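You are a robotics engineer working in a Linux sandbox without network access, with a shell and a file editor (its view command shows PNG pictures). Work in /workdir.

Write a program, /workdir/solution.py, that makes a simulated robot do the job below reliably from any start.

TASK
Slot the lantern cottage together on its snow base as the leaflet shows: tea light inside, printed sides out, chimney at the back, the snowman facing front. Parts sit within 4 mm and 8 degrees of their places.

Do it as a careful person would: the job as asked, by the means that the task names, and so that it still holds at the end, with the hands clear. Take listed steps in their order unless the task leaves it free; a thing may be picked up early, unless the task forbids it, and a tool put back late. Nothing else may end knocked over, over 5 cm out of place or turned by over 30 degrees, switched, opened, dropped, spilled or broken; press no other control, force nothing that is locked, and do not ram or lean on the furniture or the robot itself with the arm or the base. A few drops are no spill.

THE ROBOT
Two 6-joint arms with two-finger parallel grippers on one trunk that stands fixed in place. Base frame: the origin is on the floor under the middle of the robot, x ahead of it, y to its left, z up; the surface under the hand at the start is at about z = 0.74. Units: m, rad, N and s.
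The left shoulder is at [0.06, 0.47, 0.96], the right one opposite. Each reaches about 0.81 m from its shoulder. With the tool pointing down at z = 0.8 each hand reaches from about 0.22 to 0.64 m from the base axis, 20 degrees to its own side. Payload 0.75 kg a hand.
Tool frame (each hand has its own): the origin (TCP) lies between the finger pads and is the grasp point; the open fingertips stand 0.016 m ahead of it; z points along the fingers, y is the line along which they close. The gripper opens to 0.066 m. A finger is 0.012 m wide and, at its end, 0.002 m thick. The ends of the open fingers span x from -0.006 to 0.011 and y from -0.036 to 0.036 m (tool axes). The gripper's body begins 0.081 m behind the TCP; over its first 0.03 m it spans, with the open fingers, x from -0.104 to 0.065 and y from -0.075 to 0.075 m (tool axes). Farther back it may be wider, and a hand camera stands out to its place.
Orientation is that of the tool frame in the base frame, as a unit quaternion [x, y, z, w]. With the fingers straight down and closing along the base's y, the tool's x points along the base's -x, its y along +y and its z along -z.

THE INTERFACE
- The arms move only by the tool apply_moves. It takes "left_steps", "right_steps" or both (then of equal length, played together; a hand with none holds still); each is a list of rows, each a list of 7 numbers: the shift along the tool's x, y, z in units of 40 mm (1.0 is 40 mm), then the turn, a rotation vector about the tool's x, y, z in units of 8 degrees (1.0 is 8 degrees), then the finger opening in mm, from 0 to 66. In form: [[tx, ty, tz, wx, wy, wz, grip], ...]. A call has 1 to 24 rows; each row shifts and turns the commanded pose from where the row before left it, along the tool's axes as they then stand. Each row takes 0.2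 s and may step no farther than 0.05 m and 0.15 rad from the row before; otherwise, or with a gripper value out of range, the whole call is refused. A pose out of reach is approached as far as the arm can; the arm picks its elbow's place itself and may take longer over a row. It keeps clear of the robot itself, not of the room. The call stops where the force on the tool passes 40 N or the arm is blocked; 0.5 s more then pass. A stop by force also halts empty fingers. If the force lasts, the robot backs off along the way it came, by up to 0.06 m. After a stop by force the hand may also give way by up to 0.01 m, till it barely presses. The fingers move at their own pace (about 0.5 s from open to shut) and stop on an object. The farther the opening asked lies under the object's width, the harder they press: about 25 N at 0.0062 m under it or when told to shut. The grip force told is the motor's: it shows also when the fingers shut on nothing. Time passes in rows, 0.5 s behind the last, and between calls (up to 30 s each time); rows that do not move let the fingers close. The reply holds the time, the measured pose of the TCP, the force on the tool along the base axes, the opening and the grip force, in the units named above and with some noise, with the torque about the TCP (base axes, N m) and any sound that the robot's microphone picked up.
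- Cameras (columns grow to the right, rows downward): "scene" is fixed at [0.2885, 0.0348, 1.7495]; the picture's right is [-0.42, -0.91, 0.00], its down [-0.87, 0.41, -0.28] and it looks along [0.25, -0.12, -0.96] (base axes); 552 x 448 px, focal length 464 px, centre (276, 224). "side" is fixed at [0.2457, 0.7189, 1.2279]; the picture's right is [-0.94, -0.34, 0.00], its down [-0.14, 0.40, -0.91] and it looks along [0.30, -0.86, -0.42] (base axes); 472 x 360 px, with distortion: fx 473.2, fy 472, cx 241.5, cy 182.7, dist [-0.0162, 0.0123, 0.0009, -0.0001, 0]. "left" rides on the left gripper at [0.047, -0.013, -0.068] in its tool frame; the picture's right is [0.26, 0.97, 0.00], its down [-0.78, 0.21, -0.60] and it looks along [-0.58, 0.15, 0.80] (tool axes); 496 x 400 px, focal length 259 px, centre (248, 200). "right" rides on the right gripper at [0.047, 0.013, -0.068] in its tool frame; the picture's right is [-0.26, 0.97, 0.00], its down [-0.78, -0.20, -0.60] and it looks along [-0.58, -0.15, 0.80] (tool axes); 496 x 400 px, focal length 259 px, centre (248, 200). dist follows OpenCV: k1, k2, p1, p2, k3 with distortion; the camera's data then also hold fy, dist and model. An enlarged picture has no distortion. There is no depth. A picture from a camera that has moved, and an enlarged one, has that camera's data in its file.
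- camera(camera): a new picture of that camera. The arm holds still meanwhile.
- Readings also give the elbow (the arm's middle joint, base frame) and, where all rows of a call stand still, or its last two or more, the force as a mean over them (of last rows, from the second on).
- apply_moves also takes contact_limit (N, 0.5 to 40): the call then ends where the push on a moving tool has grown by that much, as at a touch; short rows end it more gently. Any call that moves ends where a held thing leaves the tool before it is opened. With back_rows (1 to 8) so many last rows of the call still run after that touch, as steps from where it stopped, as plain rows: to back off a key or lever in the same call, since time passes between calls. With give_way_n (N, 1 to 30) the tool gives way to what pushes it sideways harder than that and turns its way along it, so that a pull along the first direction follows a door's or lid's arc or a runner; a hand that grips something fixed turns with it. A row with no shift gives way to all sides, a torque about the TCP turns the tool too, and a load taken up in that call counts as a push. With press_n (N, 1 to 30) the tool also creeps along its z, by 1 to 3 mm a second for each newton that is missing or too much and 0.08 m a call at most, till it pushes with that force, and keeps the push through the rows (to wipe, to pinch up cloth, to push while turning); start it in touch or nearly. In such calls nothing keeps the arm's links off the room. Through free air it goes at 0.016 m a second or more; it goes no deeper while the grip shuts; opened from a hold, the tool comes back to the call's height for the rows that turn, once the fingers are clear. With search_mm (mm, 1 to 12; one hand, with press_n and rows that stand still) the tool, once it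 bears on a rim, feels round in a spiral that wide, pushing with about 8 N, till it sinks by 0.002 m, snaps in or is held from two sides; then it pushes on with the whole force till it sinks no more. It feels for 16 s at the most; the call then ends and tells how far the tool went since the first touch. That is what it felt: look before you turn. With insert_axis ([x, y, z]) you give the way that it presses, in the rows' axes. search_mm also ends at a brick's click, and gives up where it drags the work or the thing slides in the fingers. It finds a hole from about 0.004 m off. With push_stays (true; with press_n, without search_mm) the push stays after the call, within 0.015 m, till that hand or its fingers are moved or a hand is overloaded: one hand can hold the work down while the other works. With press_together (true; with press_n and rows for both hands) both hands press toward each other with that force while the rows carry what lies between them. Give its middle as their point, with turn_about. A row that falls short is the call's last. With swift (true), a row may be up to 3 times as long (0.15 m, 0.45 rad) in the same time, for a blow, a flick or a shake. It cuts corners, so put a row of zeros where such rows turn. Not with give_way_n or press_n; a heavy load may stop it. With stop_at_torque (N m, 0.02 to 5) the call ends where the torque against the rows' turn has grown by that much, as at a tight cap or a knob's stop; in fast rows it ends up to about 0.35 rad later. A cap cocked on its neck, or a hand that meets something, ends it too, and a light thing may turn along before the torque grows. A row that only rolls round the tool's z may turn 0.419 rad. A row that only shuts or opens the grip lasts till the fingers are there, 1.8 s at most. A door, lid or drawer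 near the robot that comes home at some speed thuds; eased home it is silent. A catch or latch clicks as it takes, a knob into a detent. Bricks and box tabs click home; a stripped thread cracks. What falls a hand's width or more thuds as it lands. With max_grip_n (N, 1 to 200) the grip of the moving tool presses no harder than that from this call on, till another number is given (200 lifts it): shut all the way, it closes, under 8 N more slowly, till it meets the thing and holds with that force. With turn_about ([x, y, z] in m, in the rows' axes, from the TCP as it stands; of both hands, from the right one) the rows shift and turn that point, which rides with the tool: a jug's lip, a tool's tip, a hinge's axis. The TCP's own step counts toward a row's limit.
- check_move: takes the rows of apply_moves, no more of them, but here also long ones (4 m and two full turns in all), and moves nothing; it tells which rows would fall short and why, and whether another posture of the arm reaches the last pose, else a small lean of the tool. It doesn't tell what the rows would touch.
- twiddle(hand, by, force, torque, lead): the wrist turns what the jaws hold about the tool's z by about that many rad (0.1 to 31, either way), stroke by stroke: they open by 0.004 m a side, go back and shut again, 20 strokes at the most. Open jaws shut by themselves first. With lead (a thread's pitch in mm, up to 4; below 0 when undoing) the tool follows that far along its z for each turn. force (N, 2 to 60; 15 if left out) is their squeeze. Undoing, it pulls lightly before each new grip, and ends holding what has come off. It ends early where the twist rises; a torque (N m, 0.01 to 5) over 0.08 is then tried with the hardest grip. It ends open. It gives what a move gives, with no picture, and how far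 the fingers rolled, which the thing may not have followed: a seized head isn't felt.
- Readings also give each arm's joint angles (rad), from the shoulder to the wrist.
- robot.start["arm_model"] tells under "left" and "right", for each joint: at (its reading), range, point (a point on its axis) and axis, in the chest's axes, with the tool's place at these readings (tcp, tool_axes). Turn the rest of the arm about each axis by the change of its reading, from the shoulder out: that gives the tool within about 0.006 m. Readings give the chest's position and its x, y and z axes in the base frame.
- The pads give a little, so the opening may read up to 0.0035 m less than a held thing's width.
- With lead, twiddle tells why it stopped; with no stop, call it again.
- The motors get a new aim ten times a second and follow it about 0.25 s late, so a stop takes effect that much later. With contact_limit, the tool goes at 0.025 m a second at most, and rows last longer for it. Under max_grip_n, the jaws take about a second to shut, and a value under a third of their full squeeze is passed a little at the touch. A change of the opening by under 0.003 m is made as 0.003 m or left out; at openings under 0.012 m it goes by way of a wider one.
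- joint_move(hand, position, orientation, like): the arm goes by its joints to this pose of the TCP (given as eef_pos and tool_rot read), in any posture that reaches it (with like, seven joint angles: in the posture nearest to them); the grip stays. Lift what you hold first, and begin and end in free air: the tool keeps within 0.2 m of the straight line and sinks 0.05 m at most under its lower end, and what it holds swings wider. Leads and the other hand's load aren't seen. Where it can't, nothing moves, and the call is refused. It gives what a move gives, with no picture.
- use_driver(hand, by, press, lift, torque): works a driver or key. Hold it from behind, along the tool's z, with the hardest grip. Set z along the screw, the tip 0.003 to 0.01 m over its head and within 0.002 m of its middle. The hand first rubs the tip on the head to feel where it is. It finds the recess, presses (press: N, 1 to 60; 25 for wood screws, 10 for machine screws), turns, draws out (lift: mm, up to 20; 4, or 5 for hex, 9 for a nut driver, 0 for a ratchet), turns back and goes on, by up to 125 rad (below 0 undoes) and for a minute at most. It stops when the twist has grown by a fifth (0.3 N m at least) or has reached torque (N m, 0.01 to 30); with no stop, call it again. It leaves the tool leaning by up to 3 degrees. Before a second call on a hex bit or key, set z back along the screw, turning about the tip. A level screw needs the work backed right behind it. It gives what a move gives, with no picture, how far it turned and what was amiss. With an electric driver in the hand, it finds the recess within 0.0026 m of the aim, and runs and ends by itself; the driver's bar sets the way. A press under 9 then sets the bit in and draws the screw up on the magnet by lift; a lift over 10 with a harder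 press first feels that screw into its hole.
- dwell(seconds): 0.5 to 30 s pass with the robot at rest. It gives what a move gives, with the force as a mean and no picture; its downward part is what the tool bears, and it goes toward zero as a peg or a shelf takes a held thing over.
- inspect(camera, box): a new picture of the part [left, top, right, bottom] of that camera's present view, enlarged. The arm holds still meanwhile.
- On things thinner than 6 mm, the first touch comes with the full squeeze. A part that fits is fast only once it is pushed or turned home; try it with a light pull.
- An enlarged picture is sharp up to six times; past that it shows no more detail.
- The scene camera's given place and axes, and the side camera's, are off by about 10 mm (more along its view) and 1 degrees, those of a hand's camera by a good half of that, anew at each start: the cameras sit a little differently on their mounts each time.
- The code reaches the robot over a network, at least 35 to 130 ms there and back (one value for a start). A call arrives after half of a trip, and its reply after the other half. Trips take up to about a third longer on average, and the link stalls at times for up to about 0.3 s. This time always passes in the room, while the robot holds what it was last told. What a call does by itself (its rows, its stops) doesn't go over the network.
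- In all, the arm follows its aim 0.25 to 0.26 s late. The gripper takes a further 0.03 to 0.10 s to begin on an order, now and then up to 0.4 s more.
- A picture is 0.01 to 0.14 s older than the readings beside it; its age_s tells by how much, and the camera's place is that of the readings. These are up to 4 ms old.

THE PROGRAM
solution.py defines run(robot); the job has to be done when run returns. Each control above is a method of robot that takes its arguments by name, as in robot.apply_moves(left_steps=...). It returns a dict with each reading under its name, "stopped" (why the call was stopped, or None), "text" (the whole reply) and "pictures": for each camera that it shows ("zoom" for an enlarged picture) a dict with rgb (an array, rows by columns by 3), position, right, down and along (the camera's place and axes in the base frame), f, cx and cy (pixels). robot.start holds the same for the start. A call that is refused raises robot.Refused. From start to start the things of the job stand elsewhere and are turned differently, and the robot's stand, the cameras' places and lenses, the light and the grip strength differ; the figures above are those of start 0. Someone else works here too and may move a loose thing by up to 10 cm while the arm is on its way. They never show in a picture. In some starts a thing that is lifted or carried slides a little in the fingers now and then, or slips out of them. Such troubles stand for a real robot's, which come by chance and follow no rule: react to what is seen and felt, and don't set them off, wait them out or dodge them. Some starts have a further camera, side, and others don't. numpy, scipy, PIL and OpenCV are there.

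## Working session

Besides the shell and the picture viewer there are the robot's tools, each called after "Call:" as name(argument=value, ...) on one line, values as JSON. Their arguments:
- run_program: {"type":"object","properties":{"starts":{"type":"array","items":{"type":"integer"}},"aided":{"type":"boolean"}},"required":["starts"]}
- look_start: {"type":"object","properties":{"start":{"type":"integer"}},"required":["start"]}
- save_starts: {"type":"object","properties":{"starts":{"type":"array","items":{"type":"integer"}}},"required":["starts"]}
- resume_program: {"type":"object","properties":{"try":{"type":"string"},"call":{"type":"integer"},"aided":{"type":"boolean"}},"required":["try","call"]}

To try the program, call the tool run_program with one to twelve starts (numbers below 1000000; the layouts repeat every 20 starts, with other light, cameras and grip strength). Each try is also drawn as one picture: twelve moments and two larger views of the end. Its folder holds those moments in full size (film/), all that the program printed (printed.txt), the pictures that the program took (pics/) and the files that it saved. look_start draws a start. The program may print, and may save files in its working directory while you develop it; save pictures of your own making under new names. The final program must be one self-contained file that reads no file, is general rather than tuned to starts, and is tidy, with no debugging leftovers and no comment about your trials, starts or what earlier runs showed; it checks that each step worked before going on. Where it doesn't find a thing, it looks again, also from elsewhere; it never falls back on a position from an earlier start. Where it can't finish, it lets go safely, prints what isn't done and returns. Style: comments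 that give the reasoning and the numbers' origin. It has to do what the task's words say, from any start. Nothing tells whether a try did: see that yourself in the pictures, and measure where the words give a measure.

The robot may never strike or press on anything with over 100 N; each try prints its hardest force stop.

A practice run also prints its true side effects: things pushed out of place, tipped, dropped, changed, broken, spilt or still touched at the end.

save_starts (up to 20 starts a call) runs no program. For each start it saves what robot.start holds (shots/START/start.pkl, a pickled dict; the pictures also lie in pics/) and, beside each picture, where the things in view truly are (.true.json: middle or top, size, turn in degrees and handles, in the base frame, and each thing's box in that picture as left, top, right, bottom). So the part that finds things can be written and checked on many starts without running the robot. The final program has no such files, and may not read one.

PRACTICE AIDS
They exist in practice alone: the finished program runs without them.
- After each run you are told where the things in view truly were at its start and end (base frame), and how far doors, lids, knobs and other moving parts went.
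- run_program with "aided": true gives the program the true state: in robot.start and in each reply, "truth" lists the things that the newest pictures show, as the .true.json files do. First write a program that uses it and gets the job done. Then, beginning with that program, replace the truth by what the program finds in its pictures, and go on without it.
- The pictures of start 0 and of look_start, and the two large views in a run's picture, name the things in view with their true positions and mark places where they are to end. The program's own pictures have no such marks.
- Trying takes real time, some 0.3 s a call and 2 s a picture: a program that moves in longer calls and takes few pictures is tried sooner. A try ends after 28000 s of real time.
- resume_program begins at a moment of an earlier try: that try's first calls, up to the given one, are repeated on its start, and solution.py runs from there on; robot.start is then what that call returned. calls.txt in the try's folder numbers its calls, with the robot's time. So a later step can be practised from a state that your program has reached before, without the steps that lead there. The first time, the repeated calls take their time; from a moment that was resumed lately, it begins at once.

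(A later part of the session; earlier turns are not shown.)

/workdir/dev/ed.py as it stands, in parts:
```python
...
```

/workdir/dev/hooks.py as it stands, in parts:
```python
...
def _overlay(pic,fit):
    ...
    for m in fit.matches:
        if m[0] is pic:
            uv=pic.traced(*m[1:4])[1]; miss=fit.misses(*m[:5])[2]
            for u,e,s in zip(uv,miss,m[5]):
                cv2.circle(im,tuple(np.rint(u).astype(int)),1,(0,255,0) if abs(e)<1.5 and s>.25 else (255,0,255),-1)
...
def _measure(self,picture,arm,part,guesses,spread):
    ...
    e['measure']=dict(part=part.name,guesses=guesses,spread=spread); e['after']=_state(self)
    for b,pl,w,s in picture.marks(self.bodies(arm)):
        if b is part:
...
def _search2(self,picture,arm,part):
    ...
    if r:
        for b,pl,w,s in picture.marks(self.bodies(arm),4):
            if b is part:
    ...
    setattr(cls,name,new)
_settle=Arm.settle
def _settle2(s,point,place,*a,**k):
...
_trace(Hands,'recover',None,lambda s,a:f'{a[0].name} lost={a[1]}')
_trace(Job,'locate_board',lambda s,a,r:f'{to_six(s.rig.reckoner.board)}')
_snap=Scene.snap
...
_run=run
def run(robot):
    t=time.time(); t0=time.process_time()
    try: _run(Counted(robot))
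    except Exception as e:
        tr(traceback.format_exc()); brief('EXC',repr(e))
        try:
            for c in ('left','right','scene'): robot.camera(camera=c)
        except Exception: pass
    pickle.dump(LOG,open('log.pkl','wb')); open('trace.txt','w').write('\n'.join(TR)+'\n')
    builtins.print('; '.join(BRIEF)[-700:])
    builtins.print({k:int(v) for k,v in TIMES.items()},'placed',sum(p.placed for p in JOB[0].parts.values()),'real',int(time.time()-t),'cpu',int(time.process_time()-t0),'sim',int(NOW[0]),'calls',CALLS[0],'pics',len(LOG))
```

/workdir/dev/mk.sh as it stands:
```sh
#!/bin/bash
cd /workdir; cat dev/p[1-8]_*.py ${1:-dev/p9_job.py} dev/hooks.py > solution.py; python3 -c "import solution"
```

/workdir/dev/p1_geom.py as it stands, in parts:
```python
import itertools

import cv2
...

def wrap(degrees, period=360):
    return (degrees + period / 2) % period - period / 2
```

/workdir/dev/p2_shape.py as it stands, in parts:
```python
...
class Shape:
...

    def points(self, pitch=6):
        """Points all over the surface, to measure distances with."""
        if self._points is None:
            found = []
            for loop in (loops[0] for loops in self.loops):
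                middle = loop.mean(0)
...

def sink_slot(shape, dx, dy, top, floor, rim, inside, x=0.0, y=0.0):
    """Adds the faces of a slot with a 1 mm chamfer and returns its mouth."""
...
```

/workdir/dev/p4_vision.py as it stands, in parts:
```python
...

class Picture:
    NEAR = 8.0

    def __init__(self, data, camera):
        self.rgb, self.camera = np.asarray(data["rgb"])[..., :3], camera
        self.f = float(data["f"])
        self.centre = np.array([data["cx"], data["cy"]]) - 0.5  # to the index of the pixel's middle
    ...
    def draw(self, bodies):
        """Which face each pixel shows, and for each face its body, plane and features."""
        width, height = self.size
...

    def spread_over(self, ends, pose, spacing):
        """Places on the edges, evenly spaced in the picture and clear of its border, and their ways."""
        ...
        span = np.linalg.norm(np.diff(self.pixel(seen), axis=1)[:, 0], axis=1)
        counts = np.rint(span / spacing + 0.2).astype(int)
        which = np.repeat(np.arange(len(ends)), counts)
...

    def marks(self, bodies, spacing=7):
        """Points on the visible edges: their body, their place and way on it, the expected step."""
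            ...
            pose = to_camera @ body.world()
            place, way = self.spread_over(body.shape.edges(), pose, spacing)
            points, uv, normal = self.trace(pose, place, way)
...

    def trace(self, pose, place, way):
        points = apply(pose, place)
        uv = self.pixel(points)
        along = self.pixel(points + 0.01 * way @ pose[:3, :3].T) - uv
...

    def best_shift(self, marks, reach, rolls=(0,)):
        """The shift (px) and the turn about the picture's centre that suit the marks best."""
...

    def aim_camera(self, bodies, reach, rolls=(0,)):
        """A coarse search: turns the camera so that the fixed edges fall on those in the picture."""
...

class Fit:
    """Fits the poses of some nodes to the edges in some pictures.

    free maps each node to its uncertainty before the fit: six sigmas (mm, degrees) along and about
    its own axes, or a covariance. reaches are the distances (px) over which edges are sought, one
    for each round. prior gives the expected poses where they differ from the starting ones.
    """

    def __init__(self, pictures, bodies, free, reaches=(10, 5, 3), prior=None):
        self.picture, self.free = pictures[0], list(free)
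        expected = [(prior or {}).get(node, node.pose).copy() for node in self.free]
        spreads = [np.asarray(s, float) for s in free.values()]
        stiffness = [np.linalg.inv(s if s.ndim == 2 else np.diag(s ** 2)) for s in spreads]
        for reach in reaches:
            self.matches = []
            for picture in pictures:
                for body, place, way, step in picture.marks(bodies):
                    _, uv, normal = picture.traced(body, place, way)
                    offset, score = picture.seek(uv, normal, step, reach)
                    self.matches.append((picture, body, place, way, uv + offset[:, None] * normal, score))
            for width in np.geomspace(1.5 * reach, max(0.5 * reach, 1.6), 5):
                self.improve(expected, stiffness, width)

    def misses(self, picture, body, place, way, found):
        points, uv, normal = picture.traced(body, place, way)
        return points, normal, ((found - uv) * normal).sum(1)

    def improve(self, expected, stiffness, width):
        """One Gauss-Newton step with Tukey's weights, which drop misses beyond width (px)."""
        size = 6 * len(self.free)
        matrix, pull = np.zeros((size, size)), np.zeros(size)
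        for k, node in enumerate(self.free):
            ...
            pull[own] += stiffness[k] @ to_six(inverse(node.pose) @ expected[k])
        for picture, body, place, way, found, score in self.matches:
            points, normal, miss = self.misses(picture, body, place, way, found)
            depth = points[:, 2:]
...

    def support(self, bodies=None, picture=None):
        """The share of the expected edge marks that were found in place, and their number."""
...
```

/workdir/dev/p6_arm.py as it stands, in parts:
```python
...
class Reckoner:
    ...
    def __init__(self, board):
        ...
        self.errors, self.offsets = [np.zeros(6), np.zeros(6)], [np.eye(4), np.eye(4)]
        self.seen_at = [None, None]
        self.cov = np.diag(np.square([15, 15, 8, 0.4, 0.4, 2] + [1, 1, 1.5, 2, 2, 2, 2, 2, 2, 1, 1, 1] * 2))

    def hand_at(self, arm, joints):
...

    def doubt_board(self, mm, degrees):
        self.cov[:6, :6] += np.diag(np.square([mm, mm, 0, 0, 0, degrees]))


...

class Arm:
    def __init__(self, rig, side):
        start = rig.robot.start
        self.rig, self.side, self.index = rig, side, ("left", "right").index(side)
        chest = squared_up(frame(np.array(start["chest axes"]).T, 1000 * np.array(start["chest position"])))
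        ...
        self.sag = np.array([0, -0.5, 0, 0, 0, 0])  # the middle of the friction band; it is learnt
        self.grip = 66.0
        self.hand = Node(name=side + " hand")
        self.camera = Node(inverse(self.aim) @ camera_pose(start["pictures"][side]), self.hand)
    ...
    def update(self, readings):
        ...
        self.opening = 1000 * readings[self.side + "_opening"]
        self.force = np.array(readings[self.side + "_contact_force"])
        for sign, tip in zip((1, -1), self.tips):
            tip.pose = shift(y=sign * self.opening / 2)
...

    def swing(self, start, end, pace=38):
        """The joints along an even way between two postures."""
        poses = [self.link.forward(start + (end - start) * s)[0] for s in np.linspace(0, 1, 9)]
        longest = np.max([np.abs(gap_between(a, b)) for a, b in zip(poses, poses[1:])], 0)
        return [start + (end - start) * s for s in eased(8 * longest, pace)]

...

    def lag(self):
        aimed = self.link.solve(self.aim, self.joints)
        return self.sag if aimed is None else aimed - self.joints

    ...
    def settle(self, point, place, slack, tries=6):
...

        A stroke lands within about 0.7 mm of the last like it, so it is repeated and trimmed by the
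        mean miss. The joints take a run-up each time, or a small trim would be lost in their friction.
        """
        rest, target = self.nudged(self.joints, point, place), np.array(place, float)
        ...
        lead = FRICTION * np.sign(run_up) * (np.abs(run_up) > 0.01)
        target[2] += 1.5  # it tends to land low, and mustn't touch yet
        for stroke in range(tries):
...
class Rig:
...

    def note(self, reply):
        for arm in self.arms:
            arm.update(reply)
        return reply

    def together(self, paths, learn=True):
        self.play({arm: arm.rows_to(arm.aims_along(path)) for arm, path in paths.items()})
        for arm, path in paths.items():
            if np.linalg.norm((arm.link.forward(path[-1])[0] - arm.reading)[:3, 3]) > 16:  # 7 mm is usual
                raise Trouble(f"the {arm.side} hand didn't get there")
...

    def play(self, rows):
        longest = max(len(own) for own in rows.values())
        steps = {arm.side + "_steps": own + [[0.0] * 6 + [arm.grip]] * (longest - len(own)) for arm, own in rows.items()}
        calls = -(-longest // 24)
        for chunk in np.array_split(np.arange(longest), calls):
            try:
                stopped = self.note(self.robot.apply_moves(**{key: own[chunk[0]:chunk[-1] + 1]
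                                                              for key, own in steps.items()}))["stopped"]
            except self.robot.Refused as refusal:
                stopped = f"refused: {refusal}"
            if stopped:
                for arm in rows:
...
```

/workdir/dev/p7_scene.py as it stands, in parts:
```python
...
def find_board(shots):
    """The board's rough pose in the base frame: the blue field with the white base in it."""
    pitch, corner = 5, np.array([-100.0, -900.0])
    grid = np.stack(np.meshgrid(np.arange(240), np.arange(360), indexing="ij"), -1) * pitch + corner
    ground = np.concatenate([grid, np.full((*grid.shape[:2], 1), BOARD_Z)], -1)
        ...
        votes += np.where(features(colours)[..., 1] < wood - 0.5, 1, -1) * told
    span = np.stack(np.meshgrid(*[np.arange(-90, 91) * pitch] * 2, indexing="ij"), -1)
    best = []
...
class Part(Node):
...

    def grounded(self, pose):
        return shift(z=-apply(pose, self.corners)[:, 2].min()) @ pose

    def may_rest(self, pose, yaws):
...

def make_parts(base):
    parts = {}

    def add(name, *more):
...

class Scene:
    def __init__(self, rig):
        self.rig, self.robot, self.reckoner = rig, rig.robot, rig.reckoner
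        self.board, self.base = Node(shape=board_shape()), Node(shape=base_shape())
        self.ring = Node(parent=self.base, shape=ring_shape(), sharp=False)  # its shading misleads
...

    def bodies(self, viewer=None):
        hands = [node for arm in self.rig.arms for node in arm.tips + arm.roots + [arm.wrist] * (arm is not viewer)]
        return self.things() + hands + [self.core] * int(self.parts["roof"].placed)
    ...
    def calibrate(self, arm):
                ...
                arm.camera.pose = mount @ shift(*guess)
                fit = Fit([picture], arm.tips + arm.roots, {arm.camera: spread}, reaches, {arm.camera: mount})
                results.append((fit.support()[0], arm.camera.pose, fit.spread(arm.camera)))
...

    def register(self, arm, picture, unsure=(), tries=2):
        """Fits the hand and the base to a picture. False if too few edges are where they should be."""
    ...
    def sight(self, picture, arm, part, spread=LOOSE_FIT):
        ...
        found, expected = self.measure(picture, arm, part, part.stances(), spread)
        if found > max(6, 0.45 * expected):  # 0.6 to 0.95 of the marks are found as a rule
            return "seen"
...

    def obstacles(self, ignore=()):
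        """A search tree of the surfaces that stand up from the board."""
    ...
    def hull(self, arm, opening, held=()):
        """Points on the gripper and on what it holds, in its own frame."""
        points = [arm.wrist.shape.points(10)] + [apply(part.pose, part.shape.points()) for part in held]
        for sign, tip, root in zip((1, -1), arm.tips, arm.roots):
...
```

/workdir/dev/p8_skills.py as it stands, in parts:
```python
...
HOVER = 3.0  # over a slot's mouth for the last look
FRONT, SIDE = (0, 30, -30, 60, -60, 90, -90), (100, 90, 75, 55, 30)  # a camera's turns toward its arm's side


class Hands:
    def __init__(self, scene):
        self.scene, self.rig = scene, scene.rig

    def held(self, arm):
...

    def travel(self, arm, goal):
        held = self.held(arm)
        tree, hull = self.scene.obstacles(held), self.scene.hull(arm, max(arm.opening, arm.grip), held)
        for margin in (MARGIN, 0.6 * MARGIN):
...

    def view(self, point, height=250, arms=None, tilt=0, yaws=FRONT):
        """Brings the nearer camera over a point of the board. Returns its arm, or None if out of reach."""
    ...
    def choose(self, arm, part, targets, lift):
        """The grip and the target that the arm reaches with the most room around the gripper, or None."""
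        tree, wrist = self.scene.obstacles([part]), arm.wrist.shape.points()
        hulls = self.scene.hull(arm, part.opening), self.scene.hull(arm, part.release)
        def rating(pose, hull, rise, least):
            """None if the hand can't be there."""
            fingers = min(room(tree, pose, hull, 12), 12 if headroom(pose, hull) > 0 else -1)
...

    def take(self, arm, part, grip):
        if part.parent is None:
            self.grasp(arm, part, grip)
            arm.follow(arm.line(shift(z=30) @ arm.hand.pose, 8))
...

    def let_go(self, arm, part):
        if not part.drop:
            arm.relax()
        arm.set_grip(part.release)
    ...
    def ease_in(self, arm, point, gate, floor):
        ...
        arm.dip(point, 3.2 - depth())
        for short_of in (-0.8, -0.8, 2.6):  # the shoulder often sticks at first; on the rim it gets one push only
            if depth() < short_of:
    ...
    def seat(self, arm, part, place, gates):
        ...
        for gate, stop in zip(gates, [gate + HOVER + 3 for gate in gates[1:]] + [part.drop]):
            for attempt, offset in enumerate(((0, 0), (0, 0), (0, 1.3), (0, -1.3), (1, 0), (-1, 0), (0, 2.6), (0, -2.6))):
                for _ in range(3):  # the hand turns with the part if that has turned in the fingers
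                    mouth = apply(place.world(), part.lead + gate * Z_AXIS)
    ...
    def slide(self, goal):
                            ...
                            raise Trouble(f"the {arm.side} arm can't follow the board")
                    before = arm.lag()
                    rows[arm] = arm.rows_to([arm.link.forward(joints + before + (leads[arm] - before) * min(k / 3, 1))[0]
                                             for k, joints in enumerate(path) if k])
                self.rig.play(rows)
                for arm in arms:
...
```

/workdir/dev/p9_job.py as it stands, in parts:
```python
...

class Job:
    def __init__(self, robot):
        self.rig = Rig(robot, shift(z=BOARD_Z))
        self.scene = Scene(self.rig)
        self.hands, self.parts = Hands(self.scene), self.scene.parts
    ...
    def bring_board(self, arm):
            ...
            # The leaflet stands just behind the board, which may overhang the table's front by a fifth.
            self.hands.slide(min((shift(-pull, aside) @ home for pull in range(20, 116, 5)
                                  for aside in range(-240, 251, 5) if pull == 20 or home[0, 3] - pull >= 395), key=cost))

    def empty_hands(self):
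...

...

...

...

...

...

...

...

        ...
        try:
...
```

```bash
cd /workdir && cat > /tmp/tidy.py <<'E'
exec(open('/workdir/dev/ed.py').read())
sub('p1','import itertools\n','''"""Slots the lantern cottage together on its snow base.

The arms' readings are off by more than the slots' play, so the hands' cameras guide every step:
models of the board, the base and the parts are fitted to the edges in their pictures, which gives
the poses of hands and parts on the board to about half a millimetre. The left arm builds the house
and the right one the garden, in the leaflet's order. Each part is looked at before it is gripped,
in the hand, and after it is let go; one that isn't where it should be is sought and put in again.
"""

import itertools
''')
sub('p1','''def wrap(degrees, period=360):
    return (degrees + period / 2) % period - period / 2''','''def wrap(degrees):
    return (degrees + 180) % 360 - 180''')
sub('p2','''    def points(self, pitch=6):
        """Points all over the surface, to measure distances with."""
        if self._points is None:
            found = []
''','''    def points(self):
        """Points all over the surface, to measure distances with."""
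        if self._points is None:
            found, pitch = [], 6  # fine enough for the margins that the hands keep
''')
sub('p2','rim, inside, x=0.0, y=0.0):','rim, inside, x, y):')
sub('p7','arm.wrist.shape.points(10)','arm.wrist.shape.points()')
# vision
sub('p4','''class Picture:
    NEAR = 8.0
''','''class Picture:
    """A picture, and the node of the camera that took it."""

    NEAR = 8.0  # mm; what is nearer to the lens is cut off
    SPACING = 7  # px between the marks on an edge
''')
sub('p4','def spread_over(self, ends, pose, spacing):','def spread_over(self, ends, pose):')
sub('p4','np.rint(span / spacing + 0.2)','np.rint(span / self.SPACING + 0.2)')
sub('p4','def marks(self, bodies, spacing=7):','def marks(self, bodies):')
sub('p4','body.shape.edges(), pose, spacing)','body.shape.edges(), pose)')
sub('p4','def best_shift(self, marks, reach, rolls=(0,)):','def best_shift(self, marks, reach, rolls):')
sub('p4','def aim_camera(self, bodies, reach, rolls=(0,)):','def aim_camera(self, bodies, reach, rolls):')
sub('p4','for each face its body, plane and features.','for each face its body, plane and colour.')
sub('p4','''    def trace(self, pose, place, way):
''','''    def trace(self, pose, place, way):
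        """The marks of a body in this pose: in the camera's frame, as pixels, and their normals there."""
''')
cut('p4','class Fit:','    def improve(','''class Fit:
    """Fits the poses of some nodes to the edges in a picture.

    free maps each node to its uncertainty before the fit: six sigmas (mm, degrees) along and about
    its own axes, or a covariance. reaches are the distances (px) over which edges are sought, one
    for each round. prior gives the expected poses where they differ from the starting ones.
    """

    def __init__(self, picture, bodies, free, reaches, prior=None):
        self.picture, self.free = picture, list(free)
        self.matches, self.covariance = [], None
        expected = [(prior or {}).get(node, node.pose).copy() for node in self.free]
        spreads = [np.asarray(s, float) for s in free.values()]
        stiffness = [np.linalg.inv(s if s.ndim == 2 else np.diag(s ** 2)) for s in spreads]
        for reach in reaches:
            self.matches = []
            for body, place, way, step in picture.marks(bodies):
                _, uv, normal = picture.traced(body, place, way)
                offset, score = picture.seek(uv, normal, step, reach)
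                self.matches.append((body, place, way, uv + offset[:, None] * normal, score))
            for width in np.geomspace(1.5 * reach, max(0.5 * reach, 1.6), 5):
                self.improve(expected, stiffness, width)

    def misses(self, body, place, way, found):
        """A body's marks in the camera's frame, their normals, and how far along these (px) the found edges lie."""
        points, uv, normal = self.picture.traced(body, place, way)
        return points, normal, ((found - uv) * normal).sum(1)

''')
sub('p4','''        size = 6 * len(self.free)
''','''        picture, size = self.picture, 6 * len(self.free)
''')
sub('p4','''        for picture, body, place, way, found, score in self.matches:
            points, normal, miss = self.misses(picture, body, place, way, found)''','''        for body, place, way, found, score in self.matches:
            points, normal, miss = self.misses(body, place, way, found)''')
cut('p4','    def support(',None,'''    def support(self, bodies=None):
        """The share of the expected edge marks that were found in place, and their number."""
        hits = total = 0
        for body, place, way, found, score in self.matches:
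            if bodies is None or body in bodies:
                hits += int(((np.abs(self.misses(body, place, way, found)[2]) < 1.5) & (score > 0.25)).sum())
                total += len(score)
        return hits / max(total, 1), hits


''')
s=open('/workdir/dev/p7_scene.py').read().replace('Fit([picture],','Fit(picture,'); open('/workdir/dev/p7_scene.py','w').write(s)
sub('p7','def bodies(self, viewer=None):\n','def bodies(self, viewer):\n        """All that may show in a picture of this arm\'s camera."""\n')
sub('p7','def register(self, arm, picture, unsure=(), tries=2):','def register(self, arm, picture, unsure, tries=2):')
sub('p7','def obstacles(self, ignore=()):','def obstacles(self, ignore):')
sub('p8','def view(self, point, height=250, arms=None, tilt=0, yaws=FRONT):','def view(self, point, height, arms, tilt=0, yaws=FRONT):')
# arm
sub('p6','''    def swing(self, start, end, pace=38):
        """The joints along an even way between two postures."""''','''    def swing(self, start, end):
        """The joints along an even way between two postures, well within the 50 mm that a row may go."""''')
sub('p6','eased(8 * longest, pace)]','eased(8 * longest, 38)]')
sub('p6','''        self.force = np.array(readings[self.side + "_contact_force"])
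''','')
sub('p6','''        self.grip = 66.0
''','''        self.ways = None  # in which direction each joint goes along the latest path
        self.grip = 66.0
''')
sub('p6','''        steps = {arm.side + "_steps": own + [[0.0] * 6 + [arm.grip]] * (longest - len(own)) for arm, own in rows.items()}
        calls = -(-longest // 24)
''','''        steps = {arm.side + "_steps": own + [[0.0] * 6 + [arm.grip]] * (longest - len(own))
                 for arm, own in rows.items()}
        calls = -(-longest // 24)  # a call takes 24 rows at most
''')
sub('p8','''            for attempt, offset in enumerate(((0, 0), (0, 0), (0, 1.3), (0, -1.3), (1, 0), (-1, 0), (0, 2.6), (0, -2.6))):
''','''            for attempt, offset in enumerate(OFFSETS):
''')
sub('p8','''FRONT, SIDE = (0,''','''# After two stalls on a rim the aim is moved about, in steps that the slots' 1 mm chamfers bridge.
OFFSETS = ((0, 0), (0, 0), (0, 1.3), (0, -1.3), (1, 0), (-1, 0), (0, 2.6), (0, -2.6))
FRONT, SIDE = (0,''')
sub('p8','''                    before = arm.lag()
                    rows[arm] = arm.rows_to([arm.link.forward(joints + before + (leads[arm] - before) * min(k / 3, 1))[0]
                                             for k, joints in enumerate(path) if k])
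''','''                    lag = arm.lag()
                    rows[arm] = arm.rows_to([arm.link.forward(joints + lag + (leads[arm] - lag) * min(k / 3, 1))[0]
                                             for k, joints in enumerate(path) if k])
''')
sub('p9','''            self.hands.slide(min((shift(-pull, aside) @ home for pull in range(20, 116, 5)
                                  for aside in range(-240, 251, 5) if pull == 20 or home[0, 3] - pull >= 395), key=cost))
''','''            pulls = [pull for pull in range(20, 116, 5) if pull == 20 or home[0, 3] - pull >= 395]
            places = [shift(-pull, aside) @ home for pull in pulls for aside in range(-240, 251, 5)]
            self.hands.slide(min(places, key=cost))
''')
sub('p9','''        self.persist(lambda: part.placed or isinstance(part.support, Part) and not part.support.placed, attempt, part, 8)
''','''        self.persist(done, attempt, part, 8)
''')
sub('p9','''    def install(self, arm, part):
        def attempt():
''','''    def install(self, arm, part):
        """Puts a part in its place and sees that it sits, unless what it is to stand on isn't there."""
        def done():
            return part.placed or isinstance(part.support, Part) and not part.support.placed

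        def attempt():
''')
# hooks
sub('hooks.py','''        if m[0] is pic:
            uv=pic.traced(*m[1:4])[1]; miss=fit.misses(*m[:5])[2]
            for u,e,s in zip(uv,miss,m[5]):''','''        if 1:
            uv=pic.traced(*m[:3])[1]; miss=fit.misses(*m[:4])[2]
            for u,e,s in zip(uv,miss,m[4]):''')
sub('hooks.py','picture.marks(self.bodies(arm),4)','picture.marks(self.bodies(arm))')
sub('hooks.py','_settle=Arm.settle','''_upd=Arm.update
def _upd2(s,r): _upd(s,r); s.force=np.array(r[s.side+'_contact_force'])
Arm.update=_upd2
_settle=Arm.settle''')
E
python3 /tmp/tidy.py && bash dev/mk.sh && grep -n "marks(.*,[0-9 ]*)\|\.force\|points([0-9]" dev/*.py | cut -c1-140; cat dev/mock.py | head -80
```

```text
dev/dv.py:11:        for b,place,way,step in pic.marks(bodies,3):
dev/hooks.py:69:def _upd2(s,r): _upd(s,r); s.force=np.array(r[s.side+'_contact_force'])
dev/hooks.py:80:_trace(Arm,'sink',lambda s,a,r:f'{a[1]:.1f} -> {apply(s.hand.pose,a[0])} F {s.force}')
dev/hooks.py:81:_trace(Arm,'dip',lambda s,a,r:f'{a[1]:.1f} -> {apply(s.hand.pose,a[0])} F {s.force}')
dev/pm.py:87:        for body,place,way,step in pic.marks(bodies,5):
import sys,os,json,glob,pickle
src=open('/workdir/solution.py').read(); exec(compile(src,'solution.py','exec'))
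BASES={0:(570,-40),1:(420,-40),2:(470,-90),3:(520,-40),7:(520,-140),10:(470,-140),13:(520,-40),18:(520,-40),14:(470,-90),16:(470,-90),15:(520,-90),17:(570,-40),19:(420,-90)}
def CUR(): return [l for l in ['- - - -']+TR if l[:4] in('gras','seat','slid','set_','- - ')][-1].split(' ',3)[3][:14]
class Refused(Exception): pass
class Mock:
    Refused=Refused
    def __init__(s,i):
        s.start=pickle.load(open(f'/workdir/shots/{i}/start.pkl','rb')); s.start.pop('truth',None); b=BASES.get(i,(470,-40)); s.t=0
        s.rig=Rig(s,shift(*b,750)); s.sc=Scene(s.rig); P=s.sc.parts; T={}; s.worst={}
        for f in glob.glob(f'/workdir/shots/{i}/pics/*.true.json'):
            for t in json.load(open(f))['things']: T[t['name']]=t
        for n,m in(('battery tea light','tea light'),('snowy roof','roof'),('chimney','chimney')):
            t=T[n]; p=P[m]; p.known=True; c=np.array(t['centre'])*1000-[*b,750]; rot=turn(Z_AXIS,t['yaw']+90)
            if m=='roof': rot=turn(Y_AXIS,-t['tilt'])@rot
            if m=='chimney': rot=turn(Z_AXIS,{11:90,18:-14}.get(i,t['yaw']))@turn(Y_AXIS,{11:-90,18:-108}.get(i,t['tilt']))
            p.pose=shift(*c)@rot@shift(*-p.middle)
        s.aq={a:a.joints.copy() for a in s.rig.arms}; s.holding=None
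    def reply(s):
        r=dict(t=s.t,stopped=None,text='')
        for a in s.rig.arms:
            T=a.link.forward(a.joints)[0]; q=np.zeros(7); q[a.link.used]=a.joints*DEG
            r.update({a.side+'_eef_pos':T[:3,3]/1000,a.side+'_tool_rot':Rotation.from_matrix(T[:3,:3]).as_quat(),a.side+'_joint angles':q,a.side+'_opening':a.opening/1000,a.side+'_contact_force':[0,0,0]})
        return r
    def apply_moves(s,left_steps=None,right_steps=None):
        n=len(left_steps or right_steps); assert 1<=n<=24; s.t+=.2*n+.6; P=s.sc.parts
        old={a:a.link.forward(a.joints)[0] for a in s.rig.arms}; sliding=all(12<a.opening<17 and a.grip==0 for a in s.rig.arms)
        for a,rows in zip(s.rig.arms,(left_steps,right_steps)):
            held=[p for p in P.values() if p.parent is a.hand]; tree=s.sc.obstacles(held) if rows else None
            for row in rows or []:
                six=np.multiply(row[:6],[40,40,40,8,8,8]); assert np.linalg.norm(six[:3])<=50 and np.linalg.norm(six[3:])<=8.59,six
                a.aim=a.aim@to_pose(six); q=a.link.solve(a.aim,s.aq[a]); assert q is not None,'unreachable'
                assert ((q>a.link.limits[:,0])&(q<a.link.limits[:,1])).all(),q
                s.aq[a]=q; a.joints=np.clip(a.joints,q-a.sag-FRICTION,q-a.sag+FRICTION); a.hand.pose=s.rig.reckoner.hand_at(a,a.joints); a.grip=row[6]
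                if not sliding:
                    w=min(room(tree,a.hand.pose,a.wrist.shape.points()),headroom(a.hand.pose,a.wrist.shape.points()))
                    if w<12: s.worst[CUR()]=min(s.worst.get(CUR(),99),int(w))
            if not rows or sliding and a.grip==0: continue
            if a.grip>0:
                for p in held:
                    p.attach(None)
                    e=p.error()
                    if np.abs(e[:2]).max()<4 and abs(e[2])<8: p.pose=shift(z=e[2])@p.pose if p.name!='roof' else shift(p.pose[0,3]-25)@p.goals[0]
                    elif p.name=='chimney' and -.7<p.pose[2,2]<-.1: p.pose=shift(*p.pose[:2,3])@p.grounded(turn(Z_AXIS,heading(p.pose[:3,2]))@turn(Y_AXIS,90))
                    elif p.rests and p.pose[2,3]<10 and on_board(p.pose[:3,3]): p.pose=p.grounded(p.pose)
                a.opening=a.grip
            elif not held:
                d={p:np.linalg.norm(apply(inverse(a.hand.pose)@p.pose,p.shape.points())-[0,0,8],axis=1).min() for p in P.values()}; p=min(d,key=d.get)
                if apply(a.hand.pose,[0,0,16])[2]<10 and p.name not in('tea light','chimney') or d[p]>14: a.opening=15
                else: p.attach(a.hand); a.opening={'tea light':35,'chimney':11.9}.get(p.name,2.5); a.opening+=6*(p.name=='chimney')
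            for sg,t in zip((1,-1),a.tips): t.pose=shift(y=sg*a.opening/2)
        if sliding:
            d=np.mean([apply(a.link.forward(a.joints)[0],[0,0,11])-apply(old[a],[0,0,11]) for a in s.rig.arms],0); s.rig.reckoner.board=shift(*d[:2])@s.rig.reckoner.board
            for a in s.rig.arms: a.hand.pose=s.rig.reckoner.hand_at(a,a.joints)
        l,r=s.rig.arms; g=np.linalg.norm(l.hand.pose[:2,3]-r.hand.pose[:2,3])
        if g<230: s.worst['hands%d'%CALLS[0]]=round(g)
        return s.reply()
    def shot(s,side,box=None):
        a=s.rig.arms[side=='right']; d=dict(s.start['pictures'][side])
        if box: z=496/(box[2]-box[0]); d.update(f=d['f']*z,cx=(d['cx']-box[0])*z,cy=(d['cy']-box[1])*z)
        ids,o,p,c=Picture(d,a.camera).draw([b for b in s.sc.bodies(a) if b is not s.sc.core]); d['rgb']=c[ids].clip(0,255).astype('u1'); return d
    def camera(s,camera): return dict(text='',pictures={camera:s.shot(camera)})
    def inspect(s,camera,box): return dict(text='',pictures={'zoom':s.shot(camera,box)})
i=int(sys.argv[1]); os.makedirs(f'/workdir/runs/mock{i}_',exist_ok=True); os.chdir(f'/workdir/runs/mock{i}_'); m=Mock(i); run(m)
builtins.print('layout',i,'sim',int(m.t),'close',m.worst,'maxerr',np.max([np.abs(p.error()) for p in m.sc.parts.values()],0),[l.split('[')[1][:16] for l in TR if l.startswith('slide')])
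```

```bash
cd /workdir && sed -i 's/pic.marks(bodies,3)/pic.marks(bodies)/' dev/dv.py && cat > /tmp/tidy2.py <<'E'
exec(open('/workdir/dev/ed.py').read())
# ---- p6
sub('p6','''        self.seen_at = [None, None]
        self.cov''','''        self.seen_at = [None, None]
        # In mm and degrees: the fixed cameras are off by about 10 mm and 1 degree, the fingertips by 2 to 6 degrees.
        self.cov''')
sub('p6','''    def doubt_board(self, mm, degrees):
''','''    def doubt_board(self, mm, degrees):
        """The board may have moved by about this much."""
''')
sub('p6','''class Arm:
    def __init__''','''class Arm:
    """One arm. Its hand's pose is on the board; its aim and its reading are in the base frame."""

    def __init__''')
sub('p6','''    def lag(self):
''','''    def lag(self):
        """How far each joint trails its aim."""
''')
sub('p6','''        A stroke lands within about 0.7 mm of the last like it, so it is repeated and trimmed by the
        mean miss. The joints take a run-up each time, or a small trim would be lost in their friction.
''','''        Friction makes like strokes miss alike, so the stroke is repeated and trimmed by the mean miss.
        The joints take a run-up each time, or a small trim would be lost in their friction.
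''')
sub('p6','target[2] += 1.5  # it tends to land low, and mustn\'t touch yet','target[2] += 1.5  # the soft joints let it sag, and it mustn\'t touch yet')
sub('p6','''    def together(self, paths, learn=True):
''','''    def together(self, paths, learn=True):
        """Moves each arm along its path of joint angles, and checks that it arrived."""
''')
sub('p6','> 16:  # 7 mm is usual','> 16:  # sag explains 10 mm')
sub('p6','''    def play(self, rows):
''','''    def play(self, rows):
        """Sends each arm's rows; the one with fewer holds still at its end."""
''')
sub('p6','''    def note(self, reply):
        for arm in self.arms:
            arm.update(reply)
        return reply

''','')
sub('p6','''                stopped = self.note(self.robot.apply_moves(**{key: own[chunk[0]:chunk[-1] + 1]
                                                              for key, own in steps.items()}))["stopped"]
            except self.robot.Refused as refusal:
                stopped = f"refused: {refusal}"
            if stopped:''','''                reply = self.robot.apply_moves(**{key: own[chunk[0]:chunk[-1] + 1] for key, own in steps.items()})
            except self.robot.Refused as refusal:
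                stopped = f"refused: {refusal}"
            else:
                stopped = reply["stopped"]
                for arm in self.arms:
                    arm.update(reply)
            if stopped:''')
# ---- p7
sub('p7','''    pitch, corner = 5, np.array([-100.0, -900.0])
''','''    # Each camera votes for the 5 mm cells of the table that it sees as blue.
    pitch, corner = 5, np.array([-100.0, -900.0])
''')
sub('p7','''    span = np.stack(np.meshgrid(*[np.arange(-90, 91)''','''    # The board's pattern is then laid over the votes at each place and turn.
    span = np.stack(np.meshgrid(*[np.arange(-90, 91)''')
sub('p7','''    def grounded(self, pose):
''','''    def grounded(self, pose):
        """This pose, raised or lowered until the part's lowest corner is at height zero."""
''')
sub('p7','''def make_parts(base):
''','''def make_parts(base):
    """The parts by name, with the plates in their racks."""
''')
sub('p7','''class Scene:
    def __init__''','''class Scene:
    """The models of everything in view, at the poses that the pictures have shown."""

    def __init__''')
sub('p7','# 0.6 to 0.95 of the marks are found as a rule','# shadows and blur may spoil up to half of the marks')
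# ---- p8
sub('p8','''class Hands:
    def __init__''','''class Hands:
    """What either hand can do. A step that doesn't work raises Trouble."""

    def __init__''')
sub('p8','''    def travel(self, arm, goal):
''','''    def travel(self, arm, goal):
        """Brings a hand to a pose, with the gripper and its load clear of everything."""
''')
sub('p8','''    def take(self, arm, part, grip):
''','''    def take(self, arm, part, grip):
        """Lifts a part out of its rack or off the board, and sees how it sits in the fingers."""
''')
sub('p8','''    def let_go(self, arm, part):
''','''    def let_go(self, arm, part):
        """Opens the fingers, first easing the push on a part that bears on something, and backs off."""
''')
sub('p8','''            """None if the hand can't be there."""''','''            """Room in mm, less a toll for a twisted or leaning wrist. None if the hand can't be there."""''')
sub('p8','''# the shoulder often sticks at first; on the rim it gets one push only''','''# the shoulder may stick at first; on the rim it gets one push only''')
# ---- p9
sub('p9','''class Job:
    def __init__''','''class Job:
    """The stages of the job. Each goes by what the scene shows, so any of them can be taken up again."""

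    def __init__''')
sub('p9','''    def build_house(self):
''','''    def build_house(self):
        """Tea light, gables, walls, roof and chimney. The roof goes on only once the plates stand well."""
''')
sub('p9','''    def build_garden(self):
''','''    def build_garden(self):
        """The firs' feet and tops, the snowman and the fence; then a look whether the house still stands."""
''')
sub('p9','''        # A little short of where it lay, so that it can't run into the leaflet's stand.
''','''        """Slides the board back, to a little short of where it lay, so that it can't run into the leaflet's stand."""
''')
sub('p9','''    def wind_up(self):''','''    def build(self):
        """Goes through the stages; after a trouble the open one is begun afresh, three times at most."""
        troubles = 0
        for _ in range(14):  # five stages, if nothing has to be done again
            try:
                if self.advance():
                    return
            except Trouble as trouble:
                troubles += 1
                if troubles > 3:
                    raise
                print(trouble)

    def wind_up(self):''')
cut('p9','def run(robot):',None,'''def run(robot):
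    job = Job(robot)
    try:
        job.build()
    except Exception as error:  # whatever it is, the hands are to let go safely
        print(f"Giving up: {error}")
    job.wind_up()
    missing = [name for name, part in job.parts.items() if not part.placed]
    print(f"Not in place: {', '.join(missing)}." if missing else "The cottage is built.")
''')
sub('p9','# five stages, if nothing','# four stages, if nothing')
sub('p9','''            except (Trouble, Hopeless) as trouble:
                print(f"While winding up: {trouble}")''','''            except Exception as error:  # the later steps are still worth doing
                print(f"While winding up: {error}")''')
E
python3 /tmp/tidy2.py && grep -n "rig.note\|\.note(" dev/p*.py dev/mock.py | head; python3 - <<'E'
exec(open('/workdir/dev/ed.py').read())
sub('hooks.py',"_trace(Job,'locate_board'","""_build=Job.build
def _build2(s):
    try: _build(s)
    except Exception: tr(traceback.format_exc()); raise
Job.build=_build2
_trace(Job,'locate_board'""")
E
awk 'length>120{print FILENAME": "FNR": "length}' dev/p[1-9]_*.py; bash dev/mk.sh; export OMP_NUM_THREADS=1; time python3 dev/mock.py 16
```

```text
c357 PRINT The cottage is built.
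{'apply_moves': 11, 'camera': 5, 'inspect': 1} placed 13 real 173 cpu 173 sim 465 calls 357 pics 114
layout 16 sim 465 close {'[426.1 115.2 7': 10, 'short fir top ': 11, 'snowman [-51.9': 9, 'fence [-54.9  ': 10} maxerr [2.  1.7 0.  1.3 1.3 2.7] ['426.1 115.2 751.', ' 401.1 -164.8  7', '456.1 -89.8 751.']
real	2m54.916s
user	2m53.638s
sys	0m1.327s
```

```bash
cd /workdir && cat > dev/final.sh <<'E'
#!/bin/bash
cd /workdir; cat dev/p[1-9]_*.py > solution.py; python3 -c "import solution"
E
bash dev/final.sh && mkdir -p bak/g && cp dev/p[1-9]_*.py dev/hooks.py solution.py bak/g && wc solution.py && grep -n -B3 -A1 "^# ----" solution.py | grep -c "" && tail -15 solution.py
```

```text
  2139  14282 113477 solution.py
85
            try:
                step()
            except Exception as error:  # the later steps are still worth doing
                print(f"While winding up: {error}")


def run(robot):
    job = Job(robot)
    try:
        job.build()
    except Exception as error:  # whatever it is, the hands are to let go safely
        print(f"Giving up: {error}")
    job.wind_up()
    missing = [name for name, part in job.parts.items() if not part.placed]
    print(f"Not in place: {', '.join(missing)}." if missing else "The cottage is built.")
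```

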